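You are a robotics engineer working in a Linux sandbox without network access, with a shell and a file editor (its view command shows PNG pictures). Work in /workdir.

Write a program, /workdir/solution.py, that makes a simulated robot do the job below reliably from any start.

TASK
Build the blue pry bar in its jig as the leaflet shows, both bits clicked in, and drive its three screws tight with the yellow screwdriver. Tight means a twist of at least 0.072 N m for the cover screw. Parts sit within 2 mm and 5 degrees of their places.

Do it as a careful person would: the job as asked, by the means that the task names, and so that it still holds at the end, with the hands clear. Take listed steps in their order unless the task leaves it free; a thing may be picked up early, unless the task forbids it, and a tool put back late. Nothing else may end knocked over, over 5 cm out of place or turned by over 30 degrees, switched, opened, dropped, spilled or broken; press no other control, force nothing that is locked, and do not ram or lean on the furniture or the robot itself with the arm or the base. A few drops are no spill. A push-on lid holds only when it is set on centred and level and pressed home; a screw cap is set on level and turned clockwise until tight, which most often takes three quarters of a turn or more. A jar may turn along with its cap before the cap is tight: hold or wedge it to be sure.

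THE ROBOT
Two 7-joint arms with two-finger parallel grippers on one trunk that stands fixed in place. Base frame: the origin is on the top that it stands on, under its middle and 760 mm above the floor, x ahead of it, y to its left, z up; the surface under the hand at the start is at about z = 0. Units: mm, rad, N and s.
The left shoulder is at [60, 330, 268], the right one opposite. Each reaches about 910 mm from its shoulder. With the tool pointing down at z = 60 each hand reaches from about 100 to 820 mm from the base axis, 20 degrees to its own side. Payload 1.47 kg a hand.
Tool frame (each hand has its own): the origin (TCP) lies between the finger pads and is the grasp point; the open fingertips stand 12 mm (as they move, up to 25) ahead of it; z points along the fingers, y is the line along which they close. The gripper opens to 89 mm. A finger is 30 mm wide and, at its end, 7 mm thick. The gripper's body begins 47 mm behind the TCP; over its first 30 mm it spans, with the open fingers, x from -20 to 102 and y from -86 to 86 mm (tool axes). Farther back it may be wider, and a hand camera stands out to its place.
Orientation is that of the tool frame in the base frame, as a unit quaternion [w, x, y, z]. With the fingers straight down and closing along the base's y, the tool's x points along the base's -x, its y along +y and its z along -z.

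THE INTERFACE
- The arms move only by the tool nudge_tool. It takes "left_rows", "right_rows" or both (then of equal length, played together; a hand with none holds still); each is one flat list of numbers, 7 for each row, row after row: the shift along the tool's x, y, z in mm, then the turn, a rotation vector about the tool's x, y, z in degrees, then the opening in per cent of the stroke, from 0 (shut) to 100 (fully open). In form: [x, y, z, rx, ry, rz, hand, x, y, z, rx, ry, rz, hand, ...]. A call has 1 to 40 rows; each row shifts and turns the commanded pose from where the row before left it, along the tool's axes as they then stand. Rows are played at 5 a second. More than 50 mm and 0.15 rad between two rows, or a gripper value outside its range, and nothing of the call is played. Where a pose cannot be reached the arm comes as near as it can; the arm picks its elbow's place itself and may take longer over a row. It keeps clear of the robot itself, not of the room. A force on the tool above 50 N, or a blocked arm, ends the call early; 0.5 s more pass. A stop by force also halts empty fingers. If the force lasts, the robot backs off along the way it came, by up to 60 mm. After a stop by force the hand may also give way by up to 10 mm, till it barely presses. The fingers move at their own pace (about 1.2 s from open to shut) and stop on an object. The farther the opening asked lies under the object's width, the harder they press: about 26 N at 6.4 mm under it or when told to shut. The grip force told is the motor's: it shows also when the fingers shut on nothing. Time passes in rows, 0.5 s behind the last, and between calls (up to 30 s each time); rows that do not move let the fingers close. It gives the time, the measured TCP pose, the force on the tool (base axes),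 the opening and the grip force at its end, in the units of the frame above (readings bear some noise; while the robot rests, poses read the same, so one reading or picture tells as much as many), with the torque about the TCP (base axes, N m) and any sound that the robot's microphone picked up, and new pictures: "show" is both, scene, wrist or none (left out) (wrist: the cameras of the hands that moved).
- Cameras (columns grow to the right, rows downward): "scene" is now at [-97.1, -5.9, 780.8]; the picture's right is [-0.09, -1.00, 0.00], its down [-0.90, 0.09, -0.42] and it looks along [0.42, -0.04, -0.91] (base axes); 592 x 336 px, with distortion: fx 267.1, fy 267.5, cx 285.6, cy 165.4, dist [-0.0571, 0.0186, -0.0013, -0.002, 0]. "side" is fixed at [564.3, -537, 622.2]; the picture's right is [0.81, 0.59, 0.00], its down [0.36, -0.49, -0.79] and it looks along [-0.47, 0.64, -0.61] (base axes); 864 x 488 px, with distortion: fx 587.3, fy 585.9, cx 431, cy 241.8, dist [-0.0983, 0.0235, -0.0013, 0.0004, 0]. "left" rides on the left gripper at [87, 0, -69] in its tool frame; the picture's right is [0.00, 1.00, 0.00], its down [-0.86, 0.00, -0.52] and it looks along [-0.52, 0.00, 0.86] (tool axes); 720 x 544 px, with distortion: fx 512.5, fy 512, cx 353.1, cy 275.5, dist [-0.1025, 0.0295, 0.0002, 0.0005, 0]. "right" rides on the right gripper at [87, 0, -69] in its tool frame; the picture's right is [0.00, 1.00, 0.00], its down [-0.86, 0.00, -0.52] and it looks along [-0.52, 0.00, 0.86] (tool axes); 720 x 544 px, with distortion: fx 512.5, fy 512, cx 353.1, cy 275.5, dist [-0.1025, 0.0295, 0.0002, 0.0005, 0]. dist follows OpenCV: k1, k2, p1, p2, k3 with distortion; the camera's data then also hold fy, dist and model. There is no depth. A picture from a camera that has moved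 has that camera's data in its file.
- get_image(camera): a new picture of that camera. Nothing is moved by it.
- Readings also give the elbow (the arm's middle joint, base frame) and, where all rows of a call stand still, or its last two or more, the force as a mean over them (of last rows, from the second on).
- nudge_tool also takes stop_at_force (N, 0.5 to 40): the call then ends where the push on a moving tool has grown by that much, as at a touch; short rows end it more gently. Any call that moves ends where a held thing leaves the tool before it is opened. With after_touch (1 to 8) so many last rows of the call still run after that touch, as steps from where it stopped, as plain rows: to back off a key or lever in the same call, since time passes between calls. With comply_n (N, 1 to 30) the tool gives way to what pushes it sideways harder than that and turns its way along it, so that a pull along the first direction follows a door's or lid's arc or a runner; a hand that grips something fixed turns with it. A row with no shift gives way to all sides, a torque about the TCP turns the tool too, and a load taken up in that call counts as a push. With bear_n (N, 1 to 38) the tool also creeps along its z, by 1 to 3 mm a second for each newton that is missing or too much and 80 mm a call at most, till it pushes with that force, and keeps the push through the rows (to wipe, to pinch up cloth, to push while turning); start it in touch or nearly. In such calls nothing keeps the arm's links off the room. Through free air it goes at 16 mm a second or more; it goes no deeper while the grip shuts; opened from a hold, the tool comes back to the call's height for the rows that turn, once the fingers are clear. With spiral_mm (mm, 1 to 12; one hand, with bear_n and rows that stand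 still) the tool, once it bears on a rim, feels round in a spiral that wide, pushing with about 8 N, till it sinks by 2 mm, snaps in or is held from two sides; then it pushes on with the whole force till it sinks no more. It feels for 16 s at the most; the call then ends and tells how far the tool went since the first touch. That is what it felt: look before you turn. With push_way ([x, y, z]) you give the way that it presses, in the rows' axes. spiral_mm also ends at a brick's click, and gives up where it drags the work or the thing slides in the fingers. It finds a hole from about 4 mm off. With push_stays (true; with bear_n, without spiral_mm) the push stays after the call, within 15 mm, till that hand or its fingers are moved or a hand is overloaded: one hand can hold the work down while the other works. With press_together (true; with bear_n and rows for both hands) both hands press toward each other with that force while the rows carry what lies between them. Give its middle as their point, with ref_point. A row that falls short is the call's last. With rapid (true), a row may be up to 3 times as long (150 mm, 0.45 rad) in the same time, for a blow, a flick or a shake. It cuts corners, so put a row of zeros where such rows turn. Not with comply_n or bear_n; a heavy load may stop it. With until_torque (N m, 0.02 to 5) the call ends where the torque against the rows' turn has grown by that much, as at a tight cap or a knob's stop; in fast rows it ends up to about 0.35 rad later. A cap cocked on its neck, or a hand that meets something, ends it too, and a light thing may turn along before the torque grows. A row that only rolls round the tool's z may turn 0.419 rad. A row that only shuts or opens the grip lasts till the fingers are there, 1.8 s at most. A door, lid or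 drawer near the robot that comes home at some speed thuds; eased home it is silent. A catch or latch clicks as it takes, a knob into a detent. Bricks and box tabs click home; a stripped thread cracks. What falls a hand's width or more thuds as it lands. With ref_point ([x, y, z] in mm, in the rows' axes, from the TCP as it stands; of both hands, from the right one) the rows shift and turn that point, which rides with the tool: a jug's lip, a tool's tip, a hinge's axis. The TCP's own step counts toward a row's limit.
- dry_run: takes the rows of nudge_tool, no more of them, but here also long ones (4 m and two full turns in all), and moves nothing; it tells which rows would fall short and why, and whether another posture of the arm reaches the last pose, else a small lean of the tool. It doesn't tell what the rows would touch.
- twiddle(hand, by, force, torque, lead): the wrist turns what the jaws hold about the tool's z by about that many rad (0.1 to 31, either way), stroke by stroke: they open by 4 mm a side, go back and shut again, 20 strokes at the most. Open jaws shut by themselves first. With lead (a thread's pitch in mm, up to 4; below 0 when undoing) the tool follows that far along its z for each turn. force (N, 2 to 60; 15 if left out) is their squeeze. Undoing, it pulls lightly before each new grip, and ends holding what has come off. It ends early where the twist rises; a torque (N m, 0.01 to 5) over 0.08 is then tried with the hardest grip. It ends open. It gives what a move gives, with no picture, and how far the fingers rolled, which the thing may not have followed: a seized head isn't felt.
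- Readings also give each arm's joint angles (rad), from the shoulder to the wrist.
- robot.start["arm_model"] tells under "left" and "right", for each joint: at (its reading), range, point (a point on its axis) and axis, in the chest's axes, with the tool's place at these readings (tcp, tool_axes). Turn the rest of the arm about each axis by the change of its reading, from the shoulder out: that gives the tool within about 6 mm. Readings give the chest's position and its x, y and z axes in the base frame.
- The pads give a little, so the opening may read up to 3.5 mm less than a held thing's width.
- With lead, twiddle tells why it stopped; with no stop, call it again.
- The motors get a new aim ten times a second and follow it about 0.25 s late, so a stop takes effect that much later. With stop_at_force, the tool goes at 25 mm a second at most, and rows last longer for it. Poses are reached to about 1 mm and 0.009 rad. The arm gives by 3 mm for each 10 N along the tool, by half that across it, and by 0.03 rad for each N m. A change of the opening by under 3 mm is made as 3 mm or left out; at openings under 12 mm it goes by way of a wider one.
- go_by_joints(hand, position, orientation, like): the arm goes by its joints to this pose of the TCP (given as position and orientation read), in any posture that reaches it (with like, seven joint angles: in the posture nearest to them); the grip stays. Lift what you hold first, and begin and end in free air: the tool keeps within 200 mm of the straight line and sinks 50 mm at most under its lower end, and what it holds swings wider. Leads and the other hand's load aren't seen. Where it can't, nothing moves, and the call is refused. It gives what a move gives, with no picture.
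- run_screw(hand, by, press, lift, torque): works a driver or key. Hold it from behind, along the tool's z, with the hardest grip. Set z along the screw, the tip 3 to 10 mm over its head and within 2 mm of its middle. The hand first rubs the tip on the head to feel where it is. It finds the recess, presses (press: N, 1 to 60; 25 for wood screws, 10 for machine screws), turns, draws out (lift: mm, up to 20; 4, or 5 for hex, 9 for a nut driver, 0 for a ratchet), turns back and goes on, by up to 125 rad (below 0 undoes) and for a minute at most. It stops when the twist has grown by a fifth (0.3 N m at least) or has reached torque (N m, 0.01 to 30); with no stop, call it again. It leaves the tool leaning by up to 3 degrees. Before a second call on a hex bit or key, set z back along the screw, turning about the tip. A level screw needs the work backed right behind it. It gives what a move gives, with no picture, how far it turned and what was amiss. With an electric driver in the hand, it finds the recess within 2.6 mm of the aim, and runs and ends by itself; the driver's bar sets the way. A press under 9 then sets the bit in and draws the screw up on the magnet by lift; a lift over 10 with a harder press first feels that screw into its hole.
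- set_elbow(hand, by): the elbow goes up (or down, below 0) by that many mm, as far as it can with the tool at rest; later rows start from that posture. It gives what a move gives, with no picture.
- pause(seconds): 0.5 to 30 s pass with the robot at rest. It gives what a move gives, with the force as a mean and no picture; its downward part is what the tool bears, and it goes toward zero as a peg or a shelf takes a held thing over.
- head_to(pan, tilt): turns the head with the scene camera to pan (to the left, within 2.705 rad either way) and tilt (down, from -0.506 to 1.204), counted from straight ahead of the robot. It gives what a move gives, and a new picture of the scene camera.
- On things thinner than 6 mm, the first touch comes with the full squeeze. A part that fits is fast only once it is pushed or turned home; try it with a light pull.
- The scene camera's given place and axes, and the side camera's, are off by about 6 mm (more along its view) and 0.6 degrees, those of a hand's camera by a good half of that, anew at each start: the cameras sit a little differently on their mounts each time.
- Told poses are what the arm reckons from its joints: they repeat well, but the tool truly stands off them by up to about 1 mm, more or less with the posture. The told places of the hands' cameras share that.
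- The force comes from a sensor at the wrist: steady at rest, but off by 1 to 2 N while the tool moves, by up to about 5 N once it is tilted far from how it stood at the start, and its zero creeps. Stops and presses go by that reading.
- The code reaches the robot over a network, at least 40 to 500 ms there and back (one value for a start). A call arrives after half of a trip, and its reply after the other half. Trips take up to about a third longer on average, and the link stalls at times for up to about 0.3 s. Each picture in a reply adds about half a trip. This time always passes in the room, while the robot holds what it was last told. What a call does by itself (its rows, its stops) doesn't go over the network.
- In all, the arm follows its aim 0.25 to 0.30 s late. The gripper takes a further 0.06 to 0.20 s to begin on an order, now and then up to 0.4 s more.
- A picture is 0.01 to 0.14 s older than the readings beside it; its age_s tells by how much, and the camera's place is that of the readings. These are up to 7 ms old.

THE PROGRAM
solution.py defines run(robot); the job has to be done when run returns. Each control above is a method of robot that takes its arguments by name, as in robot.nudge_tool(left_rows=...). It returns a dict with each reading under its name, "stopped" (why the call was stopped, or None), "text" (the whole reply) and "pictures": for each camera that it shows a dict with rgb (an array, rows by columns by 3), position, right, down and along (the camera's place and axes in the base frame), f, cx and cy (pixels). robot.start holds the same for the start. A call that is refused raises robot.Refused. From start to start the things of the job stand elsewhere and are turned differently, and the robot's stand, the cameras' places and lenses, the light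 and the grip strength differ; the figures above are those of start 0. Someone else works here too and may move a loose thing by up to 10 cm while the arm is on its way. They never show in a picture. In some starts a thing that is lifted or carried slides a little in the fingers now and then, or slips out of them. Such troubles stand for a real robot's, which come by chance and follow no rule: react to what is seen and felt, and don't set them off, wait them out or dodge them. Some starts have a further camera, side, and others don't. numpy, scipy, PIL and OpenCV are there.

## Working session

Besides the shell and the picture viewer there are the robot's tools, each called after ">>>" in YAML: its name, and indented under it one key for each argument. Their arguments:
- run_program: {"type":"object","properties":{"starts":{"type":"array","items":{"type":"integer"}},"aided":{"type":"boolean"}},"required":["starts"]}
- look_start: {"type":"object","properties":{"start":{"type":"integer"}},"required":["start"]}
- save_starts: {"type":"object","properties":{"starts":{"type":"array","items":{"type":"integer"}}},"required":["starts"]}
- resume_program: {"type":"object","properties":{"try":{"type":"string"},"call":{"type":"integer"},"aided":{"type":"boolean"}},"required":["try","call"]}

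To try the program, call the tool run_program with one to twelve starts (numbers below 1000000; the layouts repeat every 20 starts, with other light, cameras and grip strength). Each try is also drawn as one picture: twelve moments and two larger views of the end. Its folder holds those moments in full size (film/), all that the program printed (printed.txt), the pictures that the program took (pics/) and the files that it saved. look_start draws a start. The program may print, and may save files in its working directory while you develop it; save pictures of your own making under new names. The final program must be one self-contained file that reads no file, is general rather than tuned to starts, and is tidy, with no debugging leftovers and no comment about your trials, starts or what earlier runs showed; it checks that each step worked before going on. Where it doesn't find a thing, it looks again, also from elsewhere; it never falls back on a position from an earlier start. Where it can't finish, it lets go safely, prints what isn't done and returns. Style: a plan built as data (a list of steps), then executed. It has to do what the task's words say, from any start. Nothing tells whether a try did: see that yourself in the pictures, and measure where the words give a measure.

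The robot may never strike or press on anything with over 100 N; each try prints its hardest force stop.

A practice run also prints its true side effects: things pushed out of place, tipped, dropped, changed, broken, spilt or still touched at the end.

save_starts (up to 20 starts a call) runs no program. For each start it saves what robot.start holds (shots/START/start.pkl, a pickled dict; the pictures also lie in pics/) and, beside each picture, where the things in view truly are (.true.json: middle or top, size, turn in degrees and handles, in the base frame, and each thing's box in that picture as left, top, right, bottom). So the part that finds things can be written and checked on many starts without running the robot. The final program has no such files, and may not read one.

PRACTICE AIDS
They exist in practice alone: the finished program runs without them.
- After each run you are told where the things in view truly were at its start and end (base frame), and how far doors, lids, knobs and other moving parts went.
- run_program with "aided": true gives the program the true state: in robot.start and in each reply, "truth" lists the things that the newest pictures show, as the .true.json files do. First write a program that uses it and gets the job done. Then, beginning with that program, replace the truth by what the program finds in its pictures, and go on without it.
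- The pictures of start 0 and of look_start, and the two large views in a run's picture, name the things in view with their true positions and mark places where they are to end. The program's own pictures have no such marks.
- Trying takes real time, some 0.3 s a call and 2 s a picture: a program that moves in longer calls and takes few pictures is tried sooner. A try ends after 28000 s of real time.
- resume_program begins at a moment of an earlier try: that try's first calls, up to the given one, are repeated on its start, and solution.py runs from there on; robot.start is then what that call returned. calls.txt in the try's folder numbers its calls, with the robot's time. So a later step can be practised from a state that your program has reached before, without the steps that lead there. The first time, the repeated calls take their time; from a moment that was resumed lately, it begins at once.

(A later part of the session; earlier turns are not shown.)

```bash
cd /workdir; ls; ls dev; wc -l dev/m_*.py solution.py; cat dev/build.sh
```

```text
bak
dev
pics
runs
shots
solution.py
start0
an1.py
ba0.py
ba1.py
ba_drv.py
ba_jig.pkl
ba_tray.pkl
base0.py
brief.py
build.sh
cal1.pkl
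cal1.py
cal2.py
call.py
edit.py
lay.py
layouts.pkl
logwrap.py
m_fallen.py
m_find.py
m_grasp.py
m_head.py
m_job.py
m_job_draft.py
m_job_v1.py
m_job_v2.py
m_job_v3.py
m_motion.py
m_shapes.py
m_vision.py
mont.py
motion0.py
mounts.pkl
resume.sh
short.sh
sum.sh
t_board.py
t_close.py
t_fallen.py
t_find.py
t_grip.py
t_grip2.py
t_heads.py
t_held.py
t_room.py
t_seated.py
t_sight.py
t_trace.py
tools.py
vis0.py
x_collect.py
x_drag.py
x_drive.py
x_drop.py
x_hand.py
x_meet.py
x_probe.py
x_reach.py
x_reach2.py
x_slide.py
x_slip.py
   202 dev/m_fallen.py
   209 dev/m_find.py
   106 dev/m_grasp.py
    78 dev/m_head.py
  1058 dev/m_job.py
   240 dev/m_job_draft.py
   589 dev/m_job_v1.py
   711 dev/m_job_v2.py
   816 dev/m_job_v3.py
   196 dev/m_motion.py
   266 dev/m_shapes.py
   200 dev/m_vision.py
  2389 solution.py
  7060 total
#!/bin/bash
# usage: build.sh [-l] files...   (-l adds the dev logging wrapper)
cd /workdir/dev
if [ "$1" = "-l" ]; then shift; L=logwrap.py; fi
cat m_head.py m_shapes.py m_vision.py m_find.py m_fallen.py m_motion.py m_grasp.py "$@" $L > ../solution.py
python3 -c "import ast;ast.parse(open('/workdir/solution.py').read())"
```

```bash
cd /workdir; cat dev/m_job.py
```

```text
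# ---------------------------------------------------------------- the job

class Part:
    """How a part is handled.

    seat: its pose in the bar's frame; onto: the parts that it is lined up with; hold: where along it and how high
    the fingertips go; span: where along it they may go; width: what they grip; drop: how far over its seat it is
    let go; lead: how far over its seat it may first touch; rests: the heights at which a small part lies on the
    bench, on the board or in its holder.
    """

    def __init__(self, kind, seat, onto, hold, span, width, drop, lead, rests=()):
        self.kind, self.shape, self.seat, self.onto = kind, SHAPES[kind], seat, onto
        self.hold, self.span, self.width, self.drop, self.lead, self.rests = hold, span, width, drop, lead, rests

    def grasp(self, yaw):
        return pose((self.hold[0], 0, self.hold[1] + finger_reach(self.width)), pointing_down(yaw))


PLATES = ('back plate', 'core', 'cover plate')
BIT = ((-3, -3.8), (-9, 4), 7.3, .8, 1.5, (3.2, 11.2, 19.2))
SCREW = ((0, 10.5), (-9, 10), 8.8)
PARTS = {
    'back plate': Part('back plate', flat(0, 0, 0), (), (0, -3), (-20, 29), 22, 0., 7.5),
    'core': Part('core', flat(0, 0, 4), PLATES[:1], (8, -2), (-20, 29), 22, 2., 11.3),
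    'red bit': Part('red bit', flat(POCKETS[0], 0, 13), ('core',), *BIT),
    'green bit': Part('green bit', flat(POCKETS[1], 0, 13, 180), ('core',), *BIT),
    'cover plate': Part('cover plate', flat(0, 0, 10), PLATES[:2], (0, -2.3), (-20, 29), 22, 2.3, 5.3),
    'clip': Part('clip', flat(PINS[0], 0, 13), PLATES, (14, .8), (6, 37), 11.6, 0., 2.6, (0, 8, 16)),
    'rear screw': Part('screw', flat(SCREW_HOLES[0], 0, 5), ('cover plate', 'clip'), *SCREW, 1.5, 9.5, (0, 10)),
    'middle screw': Part('screw', flat(SCREW_HOLES[1], 0, 5), PLATES[1:], *SCREW, 1., 8, (0, 10)),
    'front screw': Part('screw', flat(SCREW_HOLES[2], 0, 5), PLATES[1:], *SCREW, 1., 8, (0, 10)),
}
BAR = pose((-13.4, 0, 22))
CLICK_DEPTH, BIT_AIM = 4.6, -.25
PECKS = [(0, 0), (0, 0), (1.1, 0), (-1.1, 0), (0, 1), (0, -1), (2.2, 0), (-2.2, 0)]
BENCH = (60, 420, -560, 380)
STATIONS = [(-45, 325), (45, 330), (128, 450)]
LEVELS = {'jig': [0], 'screwdriver': [15.5], 'screw': [16, 25]}
CARRY, TRAVEL, HIGH = 82., 105., 390.
DRIVER_GRASPS = {'left': pose((84, 0, 14), pointing_down(0)), 'right': pose((42, 0, 14), pointing_down(0)),
                 'butt': pose((30, 0, 0), rot('y', 90) @ rot('z', 180))}
DRIVER_WIDTH, DRIVER_HEIGHT = 31., 240.
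MEETING = np.array([270., 0., 190.])
TWIST = .12


def at_height(T, z):
    return raised(T, z - T[2, 3])


def levelled(T):
    return flat(*T[:3, 3], bearing(T[:3, 0]))


def around(T, reach):
    return (T[0, 3] - reach, T[0, 3] + reach, T[1, 3] - reach, T[1, 3] + reach)


def apart(A, B):
    return float(norm((A - B)[:2, 3]))


def from_jig(jig, points):
    """How far these points lie from the jig's foot, seen from above."""
    return norm((abs(carry(inv(jig), points)[..., :2]) - (110, 33)).clip(0))


def driver_outline(T):
    """Points along the lying screwdriver, and the room that it and the fingers at its neck need there."""
    return [(carry(T, (x, 0, 0)), 22 if x < 65 else 34 if x < 105 else 9) for x in range(0, 205, 10)]


def kind_of(name):
    return PARTS[name].kind if name in PARTS else name


def need(condition, trouble):
    if not condition:
        raise Trouble(trouble)


class Job:
    def __init__(self, robot):
        self.left, self.right = Hand(robot, 'left'), Hand(robot, 'right')
        self.robot, self.hand = robot, None
        self.surveyed, self.surveys, self.emptied = [], 0, {}
        self.jig, self.built, self.slid = None, {}, np.zeros(3)
        self.tried, self.missed, self.turned = [], [], {}
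        self.driver_home = self.driver_rest = None
        self.board, self.earlier, self.doubts, self.fumbles = None, [], Counter(), 0

    # ---- hands

    def free_hands(self):
        return [hand for hand in (self.left, self.right) if not hand.load]

    def other(self, hand):
        return self.left if hand is self.right else self.right

    def swing_by(self, hand, stations):
        """Rises and swings round the shoulder, elbow up."""
        if hand.aim[2, 3] < HIGH - 90:
            inward = unit((hand.shoulder - hand.aim[:3, 3]) * (1, 1, 0)) * max(0, hand.radius(hand.aim[:3, 3]) - 540)
            hand.go(hand.eased(at_height(hand.aim, max(hand.aim[2, 3], CARRY))),
                    *(hand.eased(at_height(pose(inward) @ hand.aim, z)) for z in (210, HIGH - 60) if z > hand.aim[2, 3]))
        for way, radius in stations:
            hand.swing_to(hand.station(way, radius, HIGH))

    def park(self, hand):
        """Takes the hand out of the other's way; with the screwdriver in it, it stays low over the bench."""
        if hand is self.hand:
            self.hand = None
        if hand.load and not hand.parked:
            hand.go(at_height(hand.aim, DRIVER_HEIGHT), hand.station(30, 310, DRIVER_HEIGHT), step=30)
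        elif not hand.parked:
            way = hand.side * bearing(hand.aim[:3, 3] - hand.shoulder)
            self.swing_by(hand, [s for s in STATIONS if s[0] > way - 30])
        hand.parked = True

    def use(self, hand):
        """Parks the other hand and brings this one over the bench."""
        self.park(self.other(hand))
        if hand is not self.hand:
            if not hand.load:
                self.swing_by(hand, STATIONS[hand.parked::-1])
            self.hand, hand.parked = hand, False

    def travel(self, T, height=TRAVEL):
        """Poses that lead to T over everything on the bench."""
        hand = self.hand
        way = [at_height(P, max(P[2, 3], height)) for P in (hand.aim, T)]
        if hand.room(*hand.path(*way)) < min(-2, hand.room(hand.aim, T) - 2):
            way = map(hand.eased, (way[0], *hand.path(*way)))
        return *way, T

    def beside(self, T, by):
        """T shifted along the line of its fingers, to the side where the arm has more room."""
        return self.hand.eased(max((T @ pose((0, y, 0)) for y in (-by, by)), key=self.hand.room))

    # ---- looking

    def survey(self, places=None):
        """Pictures of the whole bench, from these places or from other ones each time."""
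        hand = self.hand
        x, y = [(290, -40), (290, -40), (260, 10), (305, -10), (270, -65)][self.surveys % 5]
        self.surveys += 1
        hand.opening = 0 if hand.load else STROKE
        places = places or [pose((x, y + dy * hand.side, 320), pointing_down(180, 25)) for dy in (225, 40, -145)]
        if hand.aim[2, 3] < DRIVER_HEIGHT:
            hand.go(hand.eased(at_height(hand.aim, DRIVER_HEIGHT if hand.load else 200)))
        hand.swing_to(places[0])
        self.surveyed, self.emptied = [hand.look(T) for T in places], {}
        for view in self.surveyed if hand.load else ():
            view.blinds.append((SHAPES[hand.load], view.tool @ hand.held))
        return self.surveyed

    def check_camera(self, name):
        """Measures how the hand's camera is mounted and how it shows colours."""
        hand = getattr(self, name)
        self.use(hand)
        views = self.survey()
        mount, share = calibrate(views)
        dbg('calibrated', hand.name, share, inv(MOUNT) @ mount)
        need(share > .4, f'the {name} camera does not show its fingers')
        hand.mount, hand.tint = mount, tint_of(views)
        hand.glare = np.mean([view.rgb.min(2) > 250 for view in views])
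        for view in views:
            view.camera, view.tint = view.tool @ hand.mount, hand.tint
        self.left.leaflet = self.right.leaflet = find_leaflet(views)
        dbg('leaflet', hand.leaflet, 'glare', hand.glare)

    def note_bench(self):
        """Keeps pictures of the bench, against which a thing shows once it has fallen."""
        self.use(self.right)
        self.surveys = 1
        self.earlier.insert(0, self.survey())

    def overview(self):
        self.use(self.hand or self.right)
        return self.surveyed or self.survey()

    def assembly(self, without=None):
        """The jig with all that is in it, as one shape."""
        shape = Shape()
        shape.spots = SHAPES['jig'].spots
        shape.add(SHAPES['jig'], np.eye(4))
        for name, T in self.built.items():
            if name != without:
                shape.add(PARTS[name].shape, T)
            if name in ('core', 'cover plate'):
                shape.spots = [(colour, carry(T, spots)) for colour, spots in SHAPES[name].spots] + shape.spots[-1:]
        return shape

    def sighted(self, kind, views, area=BENCH):
        """Where a loose thing of this kind may be, as (score, pose); what several pictures show comes first."""
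        levels = LEVELS.get(kind, [6, 18, 34])
        area = (area[0], min(area[1], self.right.leaflet - 5), *area[2:])
        if kind == 'screw':
            found = [find_heads(view, area, levels) for view in views]
        else:
            shape = self.assembly() if kind == 'jig' else SHAPES[kind]
            found = [find_shape(view, shape, area, levels) for view in views]
        placed = [T for name, seat in self.built.items() if PARTS[name].kind == kind
                  for T in (self.jig @ seat, self.emptied.get(name, self.jig @ seat))]
        ranked = [(score + sum(max([s * np.exp(-(norm((U - T)[:3, 3]) / 7) ** 2) for s, U in others], default=0)
                               for others in found), T)
                  for score, T in sum(found, []) if all(apart(T, P) > 14 for P in placed)]
        return distinct(sorted(((score / 2, T) for score, T in ranked), key=lambda f: -f[0]), 6, 14)

    def sight(self, kind):
        """As sighted, in the survey; where that shows nothing clearly, the other hand looks as well."""
        found = self.sighted(kind, self.overview())
        if not found or found[0][0] < .5:
            self.use(self.other(self.hand))
            found = sorted(found + self.sighted(kind, self.survey()), key=lambda f: -f[0])
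        dbg(kind, 'survey', *sum(found[:4], ()))
        need(found and found[0][0] > .2, f'the {kind} is not in sight')
        return found

    def find_jig(self):
        views = self.overview()
        found = self.sighted('jig', views)
        if self.jig is not None:
            stayed = [settle(view, self.assembly(), self.jig) for view in views]
            found = sorted(found + [(min(3 * score, max(score, .55)), T) for score, T in stayed], key=lambda f: -f[0])
        dbg('jig', *sum(found[:2], ()))
        need(found and found[0][0] > .5, 'the jig is not in sight')
        self.jig = at_height(levelled(found[0][1]), 0)

    def see_jig(self, views, others=()):
        """Measures the jig again near its last place."""
        whole = self.assembly()
        T = views[-1].search(whole, self.jig, offsets((5, .7), (5, .7), None, None, None, (2, .5)), 2, others)[0]
        T, share = refine(views, whole, at_height(levelled(T), 0), (3, 3, 1.5, .2, .2, 2), others)
        dbg('  jig', share, T)
        need(share > .35, 'the jig is not where it was')
        self.jig = T

    # ---- making room

    def seat(self, name):
        """Where the part is to go, by the parts that it is lined up with."""
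        part = PARTS[name]
        seats = [self.built[n] @ inv(PARTS[n].seat) @ part.seat for n in part.onto] or [BAR @ part.seat]
        return self.jig @ flat(*np.mean(seats, 0)[:2, 3], (BAR @ part.seat)[2, 3], bearing(np.mean(seats, 0)[:3, 0]))

    def ways(self, name, T, jig, step=90):
        """Each way to take the part at T and set it in: (mm to spare, hand, its pose, the grasp in its frame)."""
        part = PARTS[name]
        sources = [flat(*T[:3, 3], yaw) for yaw in range(0, 360, step)] if part.kind == 'screw' else [levelled(T)]
        return [(hand.room(S @ grasp, jig @ BAR @ part.seat @ grasp), hand, S, grasp)
                for hand in (self.left, self.right) for S in sources for grasp in map(part.grasp, (0, 180))]

    def obstacles(self, with_driver):
        """Points on the bench that the jig must keep away from, and by how much."""
        views = self.overview()
        things = [(p, 8) for p in carry(find_board(views, BENCH)[1], SHAPES['board'].edges[:, :3])]
        things += [(T[:3, 3], 22) for score, T in self.sighted('screw', views) if score > .6]
        things += [((self.right.leaflet, y, 0), 25) for y in range(BENCH[2], BENCH[3], 10)]
        for _, T in self.sighted('screwdriver', views)[:with_driver]:
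            things += driver_outline(T)
        points, margins = map(np.array, zip(*things))
        clear = from_jig(self.jig, points) > 0
        return points[clear], margins[clear]

    def free_shift(self, spare, obstacles):
        """The shortest slide of the jig that leaves the arms some room and brings it no nearer to anything."""
        points, margins = obstacles
        least = np.minimum(margins, from_jig(self.jig, points) - 2)
        for wanted, shift in product((12, 5), sorted(offsets((120, 4), (120, 4), None, None, None, None)[:, :3], key=norm)):
            if all((from_jig(pose(t * shift) @ self.jig, points) >= least).all() for t in (1, .75, .5, .25)):
                if spare(pose(shift) @ self.jig, wanted):
                    return shift

    def make_room(self, name=None, T=None):
        """Slides the jig, if need be, to where the screws and this part can be brought over their seats."""
        at_source = name and max(hand.room(S @ grasp) for _, hand, S, grasp in self.ways(name, T, self.jig))

        def spare(jig, margin):
            holes = carry(jig @ BAR, [(x, 0, 0) for x in SCREW_HOLES])
            nearest = min(norm((holes - centre)[:, :2]).min() - radius for centre, radius in
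                          ((self.right.shoulder, 165), (self.left.shoulder, 220), (np.zeros(3), 135)))
            return nearest > margin and (not name or max(w[0] for w in self.ways(name, T, jig)) > min(margin / 2, at_source - 1))

        for _ in range(4):
            if spare(self.jig, -1):
                return
            obstacles = self.obstacles(True)
            shift = self.free_shift(spare, obstacles)
            dbg('shift', shift)
            if shift is None:
                need(self.free_shift(spare, self.obstacles(False)) is not None, 'there is no room to work at the jig')
                self.set_driver_aside()
            else:
                self.slide_jig(shift, obstacles[0])
        raise Trouble('the jig does not come to where there is room')

    def slide_jig(self, shift, points):
        """Grips the jig across its foot and slides it along the bench."""
        def merit(way):
            hand, x, lean, grasp = way
            ends = [T @ grasp for T in (self.jig, pose(shift) @ self.jig)]
            beside = np.vstack([carry(T, [(dx, y, 18) for dx in (-12, 12) for y in (-48, 48)]) for T in ends])
            clear = norm(beside[:, None, :2] - points[:, :2]).min()
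            return min(hand.room(*ends), 20) + min(clear, 25) - .1 * abs(x) - .2 * lean + 3 * (hand is self.hand)

        hand, _, _, grasp = max(((hand, x, lean, pose((x, 0, 5 + .26 * lean), pointing_down(yaw, lean)) @ pose((0, 0, -finger_reach(66))))
< truncated lines 311-755 >
...poses = [pose(R=pointing_down(yaw * giver.side, -spread / 2) @ rot('z', -side))
                 for yaw in (80, 90, 100) for side in ([bearing(K[:3, 2])] if spread < 165 else (0, 180))]
        poses = [pose(MEETING - carry(G, K[:3, 3] / 2)) @ G for G in poses]
        return max(((min(giver.room(G), self.other(giver).room(G @ K)), G) for G in poses), key=lambda m: m[0])

    def hand_over(self, grasp, width=DRIVER_WIDTH, margin=28):
        """Passes what the working hand holds to the other, which comes with its fingers so much wider."""
        giver, taker = self.hand, self.other(self.hand)
        room, offer = self.meeting(giver, grasp)
        dbg('meeting', giver.name, room, offer)
        clear = max(giver.aim[2, 3], 130)
        giver.go(at_height(giver.aim, clear), pose((*offer[:2, 3], clear), pointing_down(heading(offer[:3, :3]))), offer, step=30)
        goal = giver.at @ giver.held @ grasp
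        try:
            self.swing_by(taker, STATIONS[1:2])
            taker.parked, taker.opening = False, width + margin
            taker.swing_to(pose((290, 210 * taker.side, 300), pointing_down(heading(goal[:3, :3]))))
            taker.go(goal @ pose((0, 0, -80)))
            thing = self.see_driver(giver, taker) if giver.load == 'screwdriver' else giver.at @ giver.held
            goal = thing @ grasp
            taker.go(goal @ pose((0, 0, -40)))
            need(taker.feel(goal, 3.5, 2) < 4, f'a finger met the {giver.load}')
            held = inv(taker.at) @ thing
            taker.grip(0)
            dbg('  taken', taker.gap, taker.force)
            need(abs(taker.gap - width) < 1.5 + width / 8, f'the fingers missed the {giver.load}')
            held[1, 3] = 0
            taker.load, taker.held, taker.source = giver.load, held, giver.source
            self.hand = taker
        finally:
            free = self.other(self.hand)
            free.let_go(26)
            free.go(free.aim @ pose((0, 0, -80)), step=15)
            self.park(free)
        taker.go(pose((*taker.aim[:2, 3], DRIVER_HEIGHT), pointing_down(heading(taker.aim[:3, :3]))), step=20)

    def lay_down(self, T):
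        """Lays what the working hand holds at T."""
        hand = self.hand
        goal = T @ inv(hand.held)
        hand.go(*self.travel(raised(goal, 14), 80 if hand.load == 'screwdriver' else CARRY), step=25)
        hand.feel(raised(goal, -2), 3.5)
        hand.let_go(14 if hand.load == 'screwdriver' else 8)
        hand.go(raised(hand.aim, 30), step=8)
        self.surveyed = []

    # ---- the screwdriver

    def driving(self):
        """Whether the right hand holds the screwdriver along its fingers."""
        return self.right.load == 'screwdriver' and self.right.held[2, 0] > .7

    def restore_driver(self):
        """Takes the screwdriver however it has fallen and lays it where it last lay on the bench."""
        self.pick_fallen('screwdriver')
        hand = self.hand
        hand.source = min((self.driver_rest @ pose(R=rot('x', a)) for a in (0, 180)), key=lambda T: (T @ inv(hand.held))[2, 2])
        self.lay_down(hand.source)

    def lift_driver(self, hands):
        """Picks the screwdriver up from above, with the first of these hands that reaches it."""
        self.doubts['screwdriver'] += 1
        if self.doubts['screwdriver'] > 2 and self.driver_rest is not None:
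            self.restore_driver()
        T = at_height(levelled(self.sight('screwdriver')[0][1]), 16)
        hand = next((h for h in hands if h.room(T @ DRIVER_GRASPS[h.name]) > 0), hands[-1])
        shape, grasp = SHAPES['screwdriver'], DRIVER_GRASPS[hand.name]
        self.use(hand)
        hand.opening = STROKE
        first = hand.look(*self.travel(self.beside(at_height(T @ pose((54, 0, 0), FLIP), 150), 30)))
        found = self.sighted('screwdriver', [first], around(T, 250))
        dbg('  first', *sum(found[:2], ()))
        need(found and found[0][0] > .2, 'the screwdriver is not where it was')
        hand.opening = 52
        second = hand.look(at_height(levelled(found[0][1]) @ pose((34, 0, 0), FLIP), 80))
        T, share = refine([first, second], shape, found[0][1], (3, 3, 3, .01, 3, 3))
        dbg('  second', share, T)
        need(share > .25, 'the screwdriver is not where it was')
        hand.go(raised(levelled(T) @ grasp, 50))
        self.surveyed = []
        self.pick_up('screwdriver', T, levelled(T) @ grasp, DRIVER_WIDTH, 14)
        self.doubts['screwdriver'] = 0
        if self.driver_home is None:
            self.driver_home = self.driver_rest = T

    def set_driver_aside(self):
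        """Lays the screwdriver on bare bench to the right of the work."""
        hand, grasp = self.right, DRIVER_GRASPS['right']
        self.use(hand)
        hand.opening = STROKE
        views = [hand.look(*self.travel(pose((280, y, 320), pointing_down(-90, 25)))) for y in (-300, -440, -580)]
        clearance = bare_bench(views, (100, 440, -640, -300))

        def room(T):
            return min(hand.room(T @ grasp) + 10, *(min(clearance(p), from_jig(self.jig, p)) - r for p, r in driver_outline(T)[:11]))

        place = max((flat(x, y, 16) for x in range(150, 220, 10) for y in range(-510, -380, 5)), key=room)
        dbg('aside', place, room(place))
        need(room(place) > 0, 'there is no place to lay the screwdriver aside')
        self.lift_driver([hand])
        self.lay_down(place)
        self.driver_rest = place

    def see_driver(self, giver, taker):
        """The offered screwdriver's pose, as seen by the hand that has it across its fingers or is about to."""
        hand = taker if self.driving() else giver
        shape, view, T = SHAPES['screwdriver'], hand.look(), giver.at @ giver.held
        others = [(fingers(self.other(hand).gap), self.other(hand).at)]
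        start = view.search(shape, T, offsets((12, 1.5), (2, 1), (3, 1.5), None, (6, 1.5), None), 3, others)[0]
        T, share = max((refine([view], shape, T, (4, 1.5, 1.5, .01, 2, 1), others, (6, 4, 3, 2, 2), S) for S in (T, start)),
                       key=lambda t: t[1])
        dbg('  driver', share, inv(giver.at @ giver.held) @ T)
        need(share > .2, 'the screwdriver is not in the fingers')
        return T

    def pass_driver_back(self):
        """Hands the screwdriver from the right hand to the left, which grips it clear of the other's fingers."""
        self.use(self.right)
        fingertips = carry(inv(self.right.held), (0, 0, 25))[0]
        self.hand_over(pose((max(0, fingertips - 62), 0, 0)) @ DRIVER_GRASPS['left'])

    def take_driver(self):
        """Gets the screwdriver into the right hand, along its fingers, or back to its place there if it has crept."""
        if self.driving():
            tip = carry(self.right.held, (DRIVER_LENGTH, 0, 0))
            if tip[2] > 152 and norm(tip[:2]) < 18:
                return self.use(self.right)
            self.pass_driver_back()
        elif not self.left.load:
            self.lift_driver([self.left, self.right])
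        if self.hand is self.right:
            half_turn = pose(R=rot('x', 180))
            self.hand_over(half_turn @ DRIVER_GRASPS['left'])
            self.left.held = self.left.held @ half_turn
        self.hand_over(DRIVER_GRASPS['butt'])

    def note_tip(self, tip):
        """Takes the screwdriver to run from between the pads to this point of the tool frame."""
        axis = unit(tip)
        self.right.held = pose(tip - DRIVER_LENGTH * axis, turn(np.degrees(np.cross(UP, axis))) @ DRIVER_GRASPS['butt'][:3, :3].T)

    def sighting(self, point, tip, distance):
        """The right hand's pose at which its camera sees this point in line with the tip, so far behind it."""
        hand = self.right
        R = pointing_down(bearing(point - hand.shoulder))
        return pose(point - R @ (tip + distance * unit(tip - hand.mount[:3, 3])), R)

    def see_tip(self):
        """Where the screwdriver's point is in the tool frame, from its outline against the bare top of the jig."""
        hand = self.right
        tip = carry(hand.held, (DRIVER_LENGTH, 0, 0))
        for _ in range(3):
            over = self.sighting(carry(self.jig, (-18, 22, 16)), tip, 45)
            view = hand.look(*self.travel(over, over[2, 3]))
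            need(hand.gap > DRIVER_WIDTH - 6, 'the screwdriver has left the fingers')
            T = view.search(SHAPES['tip'], view.tool @ pose(tip * UP), offsets((28, .4), (4, .4), None, None, None, None), 1)[0]
            T, share = refine([view], SHAPES['tip'], T, (1, 1, .01, .01, .01, .01), reaches=(2, 2))
            dbg('  tip', share, (inv(view.tool) @ T)[:3, 3], tip)
            need(share > .4, "the screwdriver's point is not in sight")
            last, tip = tip, (inv(view.tool) @ T)[:3, 3]
            self.note_tip(tip)
            self.see_jig([view], [(SHAPES['screwdriver'], view.tool @ hand.held)])
            if norm(tip - last) < 5:
                break
        return tip

    def aim_at(self, name):
        """Brings the point over the screw: it goes along the camera's line of sight to the head, so a touch tells its depth."""
        hand, tip = self.right, self.see_tip()

        def before(distance):
            return self.sighting(carry(self.jig @ self.built[name], (0, 0, 15 - min(3, self.turned[name] / 8))), tip, distance)

        view = hand.look(before(20))
        self.see_jig([view], [(SHAPES['screwdriver'], view.tool @ hand.held)])
        hand.go(before(14))
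        hand.land(before(14), tip, .6)
        beyond = 26 - hand.feel(before(-26), 3.5)
        dbg('  touched', beyond, hand.force, carry(inv(hand.at) @ before(0), tip))
        need(hand.reply['stopped'], f'the screwdriver does not meet the {name}')
        tip = tip - beyond * unit(tip - hand.mount[:3, 3])
        self.note_tip(tip)
        hand.go(raised(before(0), 7))
        hand.land(raised(before(0), 7), tip, .7)

    def drive(self, name):
        """Turns the screw till the twist is reached, and aims afresh to feel that it holds."""
        hand, stops = self.right, 0
        self.turned.setdefault(name, 0)
        for _ in range(9):
            self.take_driver()
            self.aim_at(name)
            reply = self.robot.run_screw(hand='right', by=60, press=10, lift=4, torque=TWIST)
            hand.read(reply)
            hand.reset()
            dbg('  turned', reply['turned'], reply['stopped'], carry(hand.at @ hand.held, (DRIVER_LENGTH, 0, 0)), angle(hand.at[:3, 2], -UP), hand.gap)
            self.turned[name] += reply['turned']
            hand.go(raised(hand.aim, 22), step=6)
            hand.unwind()
            tight = 'twist has grown' in (reply['stopped'] or '')
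            stops = stops + 1 if tight and reply['turned'] < 1.5 else int(tight)
            if stops == (2 if self.turned[name] > 15 else 4):
                return
        raise Trouble(f'the {name} does not come tight')

    def return_driver(self):
        """Lays the screwdriver where it was found, and looks whether it lies there."""
        for _ in range(3 if self.driver_home is not None else 0):
            if self.driving():
                self.pass_driver_back()
            elif not self.left.load:
                off = inv(self.driver_home) @ self.sight('screwdriver')[0][1]
                dbg('  home', off)
                if norm(carry(off, (100, 0, 0))[:2] - (100, 0)) < 25 and abs(bearing(off[:3, 0])) < 15:
                    return
                self.lift_driver([self.left, self.right])
            self.lay_down(self.driver_home)
        need(self.driver_home is None, 'the screwdriver does not stay in its place')

    def clear_hands(self):
        for hand in (self.left, self.right):
            self.park(hand)

    # ---- after trouble

    def recover(self):
        """Puts down what is still held, unless it is the screwdriver ready for work, and finds the jig afresh."""
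        hand = self.hand
        if hand:
            self.park(self.other(hand))
        if hand and hand.load:
            hand.grip(0)
        if hand and hand.load and hand.gap < 3:
            hand.load = None
        if hand and not hand.load:
            hand.let_go(8)
            hand.go(raised(hand.aim, 30) if hand.aim[2, 3] < 70 else hand.eased(hand.aim), step=8)
        elif hand and hand.source is None:
            self.put_aside()
        elif hand and not self.driving() and hand.room(hand.source @ inv(hand.held)) > -15:
            self.doubts[hand.load] = 0
            self.lay_down(hand.source)
        self.surveyed = []
        if self.right.tint is not None:
            self.find_jig()


PLAN = [
    ('check the left camera', Job.check_camera, 'left'),
    ('check the right camera', Job.check_camera, 'right'),
    ('find the jig', Job.find_jig),
    ('make room at the jig', Job.make_room),
    ('look over the bench', Job.note_bench),
    ('lay the back plate in the jig', Job.fit, 'back plate'),
    ('set the core over the pins', Job.fit, 'core'),
    ('lay the red bit in the rear pocket', Job.fit, 'red bit'),
    ('click the red bit in', Job.click, 'red bit'),
    ('lay the green bit in the front pocket', Job.fit, 'green bit'),
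    ('click the green bit in', Job.click, 'green bit'),
    ('set the cover plate over the pins', Job.fit, 'cover plate'),
    ('set the clip on the rear pin', Job.fit, 'clip'),
    ('look over the bench again', Job.note_bench),
    ('set the rear screw in its hole', Job.fit, 'rear screw'),
    ('set the middle screw in its hole', Job.fit, 'middle screw'),
    ('set the front screw in its hole', Job.fit, 'front screw'),
    ('drive the rear screw tight', Job.drive, 'rear screw'),
    ('drive the middle screw tight', Job.drive, 'middle screw'),
    ('drive the front screw tight', Job.drive, 'front screw'),
]
TIDYING = [
    ('slide the jig back', Job.slide_jig_back),
    ('put the screwdriver back', Job.return_driver),
    ('take the hands clear', Job.clear_hands),
]
TRIES = 8


def carry_out(job, action, *args):
    """Tries a step a few times; gives what stood in its way, or None once it has worked."""
    trouble = None
    for _ in range(TRIES):
        try:
            if trouble:
                job.recover()
            action(job, *args)
            return None
        except (Trouble, job.robot.Refused) as error:
            trouble = error
            dbg('TROUBLE', error)
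    return trouble


def run(robot):
    job, undone = Job(robot), []
    for plan in (PLAN, TIDYING):
        for n, (what, *step) in enumerate(plan):
            trouble = carry_out(job, *step)
            if trouble:
                print(f'Could not {what}: {trouble}.')
                undone += [what] if plan is TIDYING else [later for later, *_ in plan[n:]]
                if plan is PLAN:
                    carry_out(job, Job.recover)
                    break
    print('Not done: ' + '; '.join(undone) + '.' if undone else 'The pry bar is built.')
```

```bash
cd /workdir; sed -n 305,540p dev/m_job.py
```

```text
            ends = [T @ grasp for T in (self.jig, pose(shift) @ self.jig)]
            beside = np.vstack([carry(T, [(dx, y, 18) for dx in (-12, 12) for y in (-48, 48)]) for T in ends])
            clear = norm(beside[:, None, :2] - points[:, :2]).min()
            return min(hand.room(*ends), 20) + min(clear, 25) - .1 * abs(x) - .2 * lean + 3 * (hand is self.hand)

        hand, _, _, grasp = max(((hand, x, lean, pose((x, 0, 5 + .26 * lean), pointing_down(yaw, lean)) @ pose((0, 0, -finger_reach(66))))
                                 for hand in self.free_hands() for x in (-92, -50, 0, 50, 92)
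                                 for lean in (0, 20) for yaw in (0, 180)), key=merit)
        self.use(hand)
        dbg('slide', hand.name, grasp, hand.room(self.jig @ grasp))
        hand.opening = STROKE
        self.see_jig([hand.look(*self.travel(raised(self.jig @ grasp, 70)))])
        goal = levelled(self.jig) @ grasp
        hand.opening = 80
        hand.go(raised(goal, 25))
        need(hand.feel(goal, 5, 2) < 3, 'a finger met something beside the jig')
        hand.grip(0)
        need(abs(hand.gap - 65) < 4, 'the fingers missed the jig')
        start = hand.at
        hand.go(raised(hand.aim, 3.5), step=1.8)
        short = hand.feel(pose(shift) @ hand.aim, 20, 2.5)
        dbg('  slid', short, hand.force, hand.gap, hand.reply['stopped'])
        hand.go(at_height(hand.aim, start[2, 3] + .5), step=1.8)
        moved_by = (hand.at - start)[:3, 3] * (1, 1, 0)
        self.jig, self.slid = pose(moved_by) @ self.jig, self.slid + moved_by
        hand.grip(80)
        hand.go(raised(hand.aim, 25), step=8)
        hand.opening = STROKE
        self.see_jig([hand.look(raised(hand.aim, 45))])
        need(short < max(10, norm(shift) / 2), 'the jig met something')

    def slide_jig_back(self):
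        """Undoes the jig's slide where that was long or took it to the screwdriver's place."""
        in_the_way = self.driver_home is not None and any(from_jig(self.jig, p) < room - 4
                                                          for p, room in driver_outline(self.driver_home))
        if norm(self.slid) > (12 if in_the_way else 35):
            self.slide_jig(-self.slid, self.obstacles(not self.right.load)[0])

    # ---- parts

    def stands_free(self, name, T):
        """Whether the part at T is a screw outside the board's tubes."""
        return PARTS[name].kind == 'screw' and norm((carry(self.board, TUBES) - T[:3, 3])[:, :2]).min() > 10

    def choose(self, name, T):
        """The way to handle the part that has room, sees the bar, clears what is near and has not failed yet."""
        part, ground = PARTS[name], self.stands_free(name, T) and self.ground()

        def merit(way):
            room, hand, S, grasp = way
            inward = -(part.seat @ grasp)[0, 0] * part.seat[0, 3] / 10
            tips = carry(S @ grasp, [(x, y, 25) for x in (-15, 15) for y in (-17, 17)])
            twist = abs(hand.twist(self.seat(name) @ grasp))
            blocked = sum(ground.clearance(carry(S @ grasp, hand_points(round(part.width), margin) + 25 * UP)) < 0
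                          for margin in (0, 4, 8, 12, 16, 20)) if ground else 0
            return (min(room, 25) + 8 * (hand is self.hand) + inward + 2 * min(from_jig(self.jig, tips).min(), 6)
                    - twist / 20 - 5 * blocked - 60 * hand.glare - 9 * self.failures(name, hand, S @ grasp))

        _, hand, S, grasp = max(self.ways(name, T, self.jig, 15 if ground else 90), key=merit)
        self.use(hand)
        return S, grasp

    def likeliest(self, kind, found):
        """The best of these (score, pose), counting less what has led to nothing; it is noted as such until it is confirmed."""
        T = max(found, key=lambda f: f[0] * .5 ** sum(k == kind and apart(U, f[1]) < 12 for k, U in self.missed))[1]
        self.missed.append((kind, T))
        return T

    def failures(self, name, hand, G):
        return sum(n == name and h is hand and apart(G, U) < 25 and angle(U[:3, 0], G[:3, 0]) < 15 for n, h, U in self.tried)

    def locate(self, name):
        """Finds the part and looks at it closely from two sides; gives its pose and the grasp in its frame."""
        part = PARTS[name]
        round_ = part.kind == 'screw'
        T = self.likeliest(part.kind, self.sight(part.kind))
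        if round_:
            self.board = find_board(self.overview(), BENCH)[1]
        for _ in range(3):
            self.make_room(name, T)
            aimed, grasp = self.choose(name, T)
            hand = self.hand
            dbg('  hand', hand.name, heading((aimed @ grasp)[:3, :3]), hand.room(aimed @ grasp, self.seat(name) @ grasp))
            hand.opening = STROKE
            over = at_height(aimed @ grasp @ pose((10 if part.width > 20 else -30, 0, 0)), TRAVEL)
            first = hand.look(*self.travel(self.beside(over, 40)))
            found = self.sighted(part.kind, [first], around(T, 110 if part.width > 20 else 60))
            dbg('  first', *sum(found[:2], ()))
            need(found and found[0][0] > .3, f'the {name} is not where it was')
            T = max(found, key=lambda f: f[0] * (1.5 if round_ and apart(f[1], aimed) < 16 else 1))[1]
            T = pose(T[:3, 3], aimed[:3, :3]) if round_ else T
            if apart(T, aimed) < 20 and angle(T[:3, 0], aimed[:3, 0]) < 20:
                break
        self.tried.append((name, hand, T @ grasp))
        hand.opening = part.width + 20
        second = hand.look(raised(levelled(T) @ grasp, 35))
        sight = unit(first.camera[:3, 3] - T[:3, 3])
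        shape, sigma = (SHAPES['head'], (3, 3, 3, .01, .01, .01)) if round_ else (part.shape, (3, 3, 3, 1, 3 if part.width > 20 else .01, 3))
        T, share = max((refine([first, second], shape, pose(sight * d) @ T, sigma) for d in steps(20, 2)), key=lambda t: t[1])
        dbg('  second', share, T)
        need(share > .35, f'the {name} is not where it was')
        self.missed.pop()
        rest = min((0, 8) if self.stands_free(name, T) else part.rests, key=lambda z: abs(z - T[2, 3]), default=np.inf)
        if abs(rest - T[2, 3]) < 3.2:
            sight = second.camera[:3, 3] - T[:3, 3]
            T = refine([first, second], shape, pose(sight * (rest - T[2, 3]) / sight[2]) @ T, (3, 3, .25, *sigma[3:]))[0]
            dbg('  rests', T)
        return (levelled(T) if angle(T[:3, 2], UP) < 2.5 else T), grasp

    def pick_up(self, name, T, goal, width, margin, grounded=False):
        """Comes down over the thing at T, grips it and lifts it a little. A screw's tube is wider than its head.

        For a grounded grip, the fingertips bear lightly on what the thing lies on.
        """
        hand = self.hand
        hand.opening = width + margin
        hand.go(goal @ pose((0, 0, -16)))
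        short = hand.feel(goal @ pose((0, 0, 1.5 * grounded)), 4) - 1.5 * grounded
        need(short < 3.5, f'a finger met something at the {name}')
        if grounded:
            hand.play([hand.at @ pose((0, 0, 1.8))] * 2, False)
        held = inv(hand.at) @ T
        hand.grip(0)
        if width == SCREW[2] and hand.gap > width + .15:
            hand.grip(width + margin)
            hand.go(raised(hand.at, 1.5))
            held = inv(hand.at) @ T
            hand.grip(0)
        dbg('  gripped', short, hand.gap, hand.force, hand.at)
        need(abs(hand.gap - width) < max(2.2, width / 8), f'the fingers missed the {name}')
        held[1, 3] = (inv(goal) @ T)[1, 3]
        hand.load, hand.held, hand.source = name, held, T
        hand.go(raised(hand.aim, 15), step=5)

    def see_held(self, view):
        """Measures how the part sits in the fingers."""
        hand, part = self.hand, PARTS[self.hand.load]
        need(abs(hand.gap - part.width) < 2.2, f'the {hand.load} has left the fingers')
        if 'bit' in part.kind:
            shift, share = band_shift(view, part.kind.split()[0], view.tool @ hand.held)
            T = view.tool @ hand.held @ pose((shift, 0, 0))
        else:
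            sigma = (3, .5, .5, .5, 1, 1) if part.width > 20 else (3, .5, .3, .5, .5, .01 if part.kind == 'screw' else 1)
            slides = offsets((8, .3), (.6, .3), None, None, (6, 1.5) if part.width > 20 else None, None)
            fits = []
            for sunk in (0,) if part.kind == 'screw' else (0, 2, 3, 4, 5, 6, 7):
                start = view.search(part.shape, view.tool @ hand.held @ pose((0, 0, -sunk)), slides, 1)[0]
                T, share = refine([view], part.shape, start, sigma, reaches=(3, 2, 2))
                fits.append((share - .13 * (sunk > 0), T))
            share, T = max(fits, key=lambda fit: fit[0])
        dbg('  held', share, inv(hand.held) @ inv(view.tool) @ T, hand.gap)
        need(share > (.15 if 'bit' in part.kind else .3), f'the {hand.load} has turned in the fingers')
        hand.held = inv(view.tool) @ T

    def set_in(self, name):
        """Lowers the part into its seat; where it meets a rim, looks again and tries a little to the side."""
        part, hand = PARTS[name], self.hand
        drift, longer = np.zeros(3), 0
        hand.go(*self.travel(raised(self.seat(name) @ inv(hand.held), 30), CARRY), step=30)
        for x, y in PECKS:
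            view = hand.look(raised(self.seat(name) @ inv(hand.held), part.lead + 16))
            self.see_held(view)
            self.see_jig([view], [(part.shape, view.tool @ hand.held)])
            goal = pose(-drift) @ self.seat(name) @ pose((x + BIT_AIM * ('bit' in name), y, 0)) @ inv(hand.held)
            hand.go(raised(goal, part.lead + 3))
            dbg('  hover off', inv(raised(goal, part.lead + 3)) @ hand.at)
            short = hand.feel(raised(goal, part.drop - .5), 3.5)
            dbg('  short', short, hand.force, hand.reply['stopped'], inv(goal) @ hand.at)
            if short < (4 if part.kind == 'screw' else 1.9):
                hand.let_go(8)
                hand.go(raised(hand.aim, 20), step=7)
                return
            drift = (hand.at - goal)[:3, 3] * (.8, .8, 0)
            early = (hand.at - goal)[2, 3] - part.lead
            if part.width < 10 and -1 < longer + early < 3.5:
                hand.held, longer = hand.held @ pose((0, 0, -early)), longer + early
        raise Trouble(f'the {name} does not go into its seat')

    def grasp_at(self, name, T):
        """The part's grasp at T that has room and needs the least turn from where the hand is."""
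        hand = self.hand
        return max((T @ PARTS[name].grasp(yaw) for yaw in (0, 180)), key=lambda G: hand.room(G) - angle(G[:3, 0], hand.aim[:3, 0]))

    def over(self, name):
        """A pose from which the hand's camera sees the part's seat well."""
        grasp = self.grasp_at(name, self.seat(name))
        return self.hand.eased(at_height(grasp @ pose((0 if PARTS[name].width > 20 else -25, 0, 0)), TRAVEL - 10))

    def seated(self, name):
        """Looks from two sides whether the part sits where it should, and if so notes its place."""
        part, hand, over = PARTS[name], self.hand, self.over(name)
        hand.opening = STROKE
        views = [hand.look(*self.travel(self.beside(over, 45), CARRY)), hand.look(over)]
        self.see_jig(views, [(part.shape, self.seat(name))])
        rest = [(self.assembly(), self.jig)]
        sigma = (1.5, 1.5, 2, .01, .01, .01) if part.kind == 'screw' else (1.5, 1.5, 2, 1, 1, 2)
        T, share = max((refine(views, part.shape, raised(self.seat(name), dz), sigma, rest) for dz in (0, 2, 4)), key=lambda t: t[1])
        off, colour = inv(self.seat(name)) @ T, colour_score(views[1], part.shape, T)
        dbg('  placed', share, colour, off, inv(self.jig @ BAR @ part.seat) @ T)
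        if (share > (.57 if part.kind == 'screw' else .3) and colour > .62 and norm(off[:2, 3]) < 1.9
                and abs(off[2, 3]) < (3.5 if part.width < 10 else 1.8) and norm(turn_of(off[:3, :3])) < 5):
            self.built[name] = at_height(levelled(inv(self.jig) @ T), (BAR @ part.seat)[2, 3])
        return name in self.built

    def fit(self, name):
        """Takes the part from where it lies ready or, after a mishap or two vain looks, from wherever it is."""
        part = PARTS[name]
        self.doubts[name] += 1
        if self.doubts[name] < 3:
            T, grasp = self.locate(name)
            self.doubts[name] = 2
            self.pick_up(name, T, raised(T @ grasp, 2.7 * (name == 'back plate' and abs(T[2, 3] - 16) > 1.5)), part.width, 10)
            self.emptied[name] = T
        else:
            self.use(max(self.ways(name, self.seat(name), self.jig), key=lambda w: min(w[0], 20) + 5 * (w[1] is self.hand))[1])
            if self.seated(name):
                return
            self.retrieve(name)
        self.set_in(name)
        need(self.seated(name), f'the {name} is not in its seat')

    def bit_offset(self, name):
        """How far the bit lies toward its tip from the middle of its pocket, by its band and the pocket's dots."""
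        self.hand.opening = STROKE
        view = self.hand.look(*self.travel(self.over(name), CARRY))
        self.see_jig([view])
        colour, seat = name.split()[0], self.seat(name)
        return (colour_middle(view, colour, seat @ pose((-3.05, 0, 3.2)), 6, (-1, 0, 1))
                - colour_middle(view, colour, seat @ pose((0, 0, -3)), 4.5, (-8.3, -7.6, -6.9, 6.9, 7.6, 8.3)))

    def shift_bit(self, name, by):
        """Takes the bit where it lies on its pocket and sets it down so much nearer its tip."""
        part, hand, seat = PARTS[name], self.hand, self.seat(name)
        goal = raised(self.grasp_at(name, seat), part.drop)
        hand.opening = part.width + 10
        hand.go(raised(goal, 25), raised(goal, 8))
```

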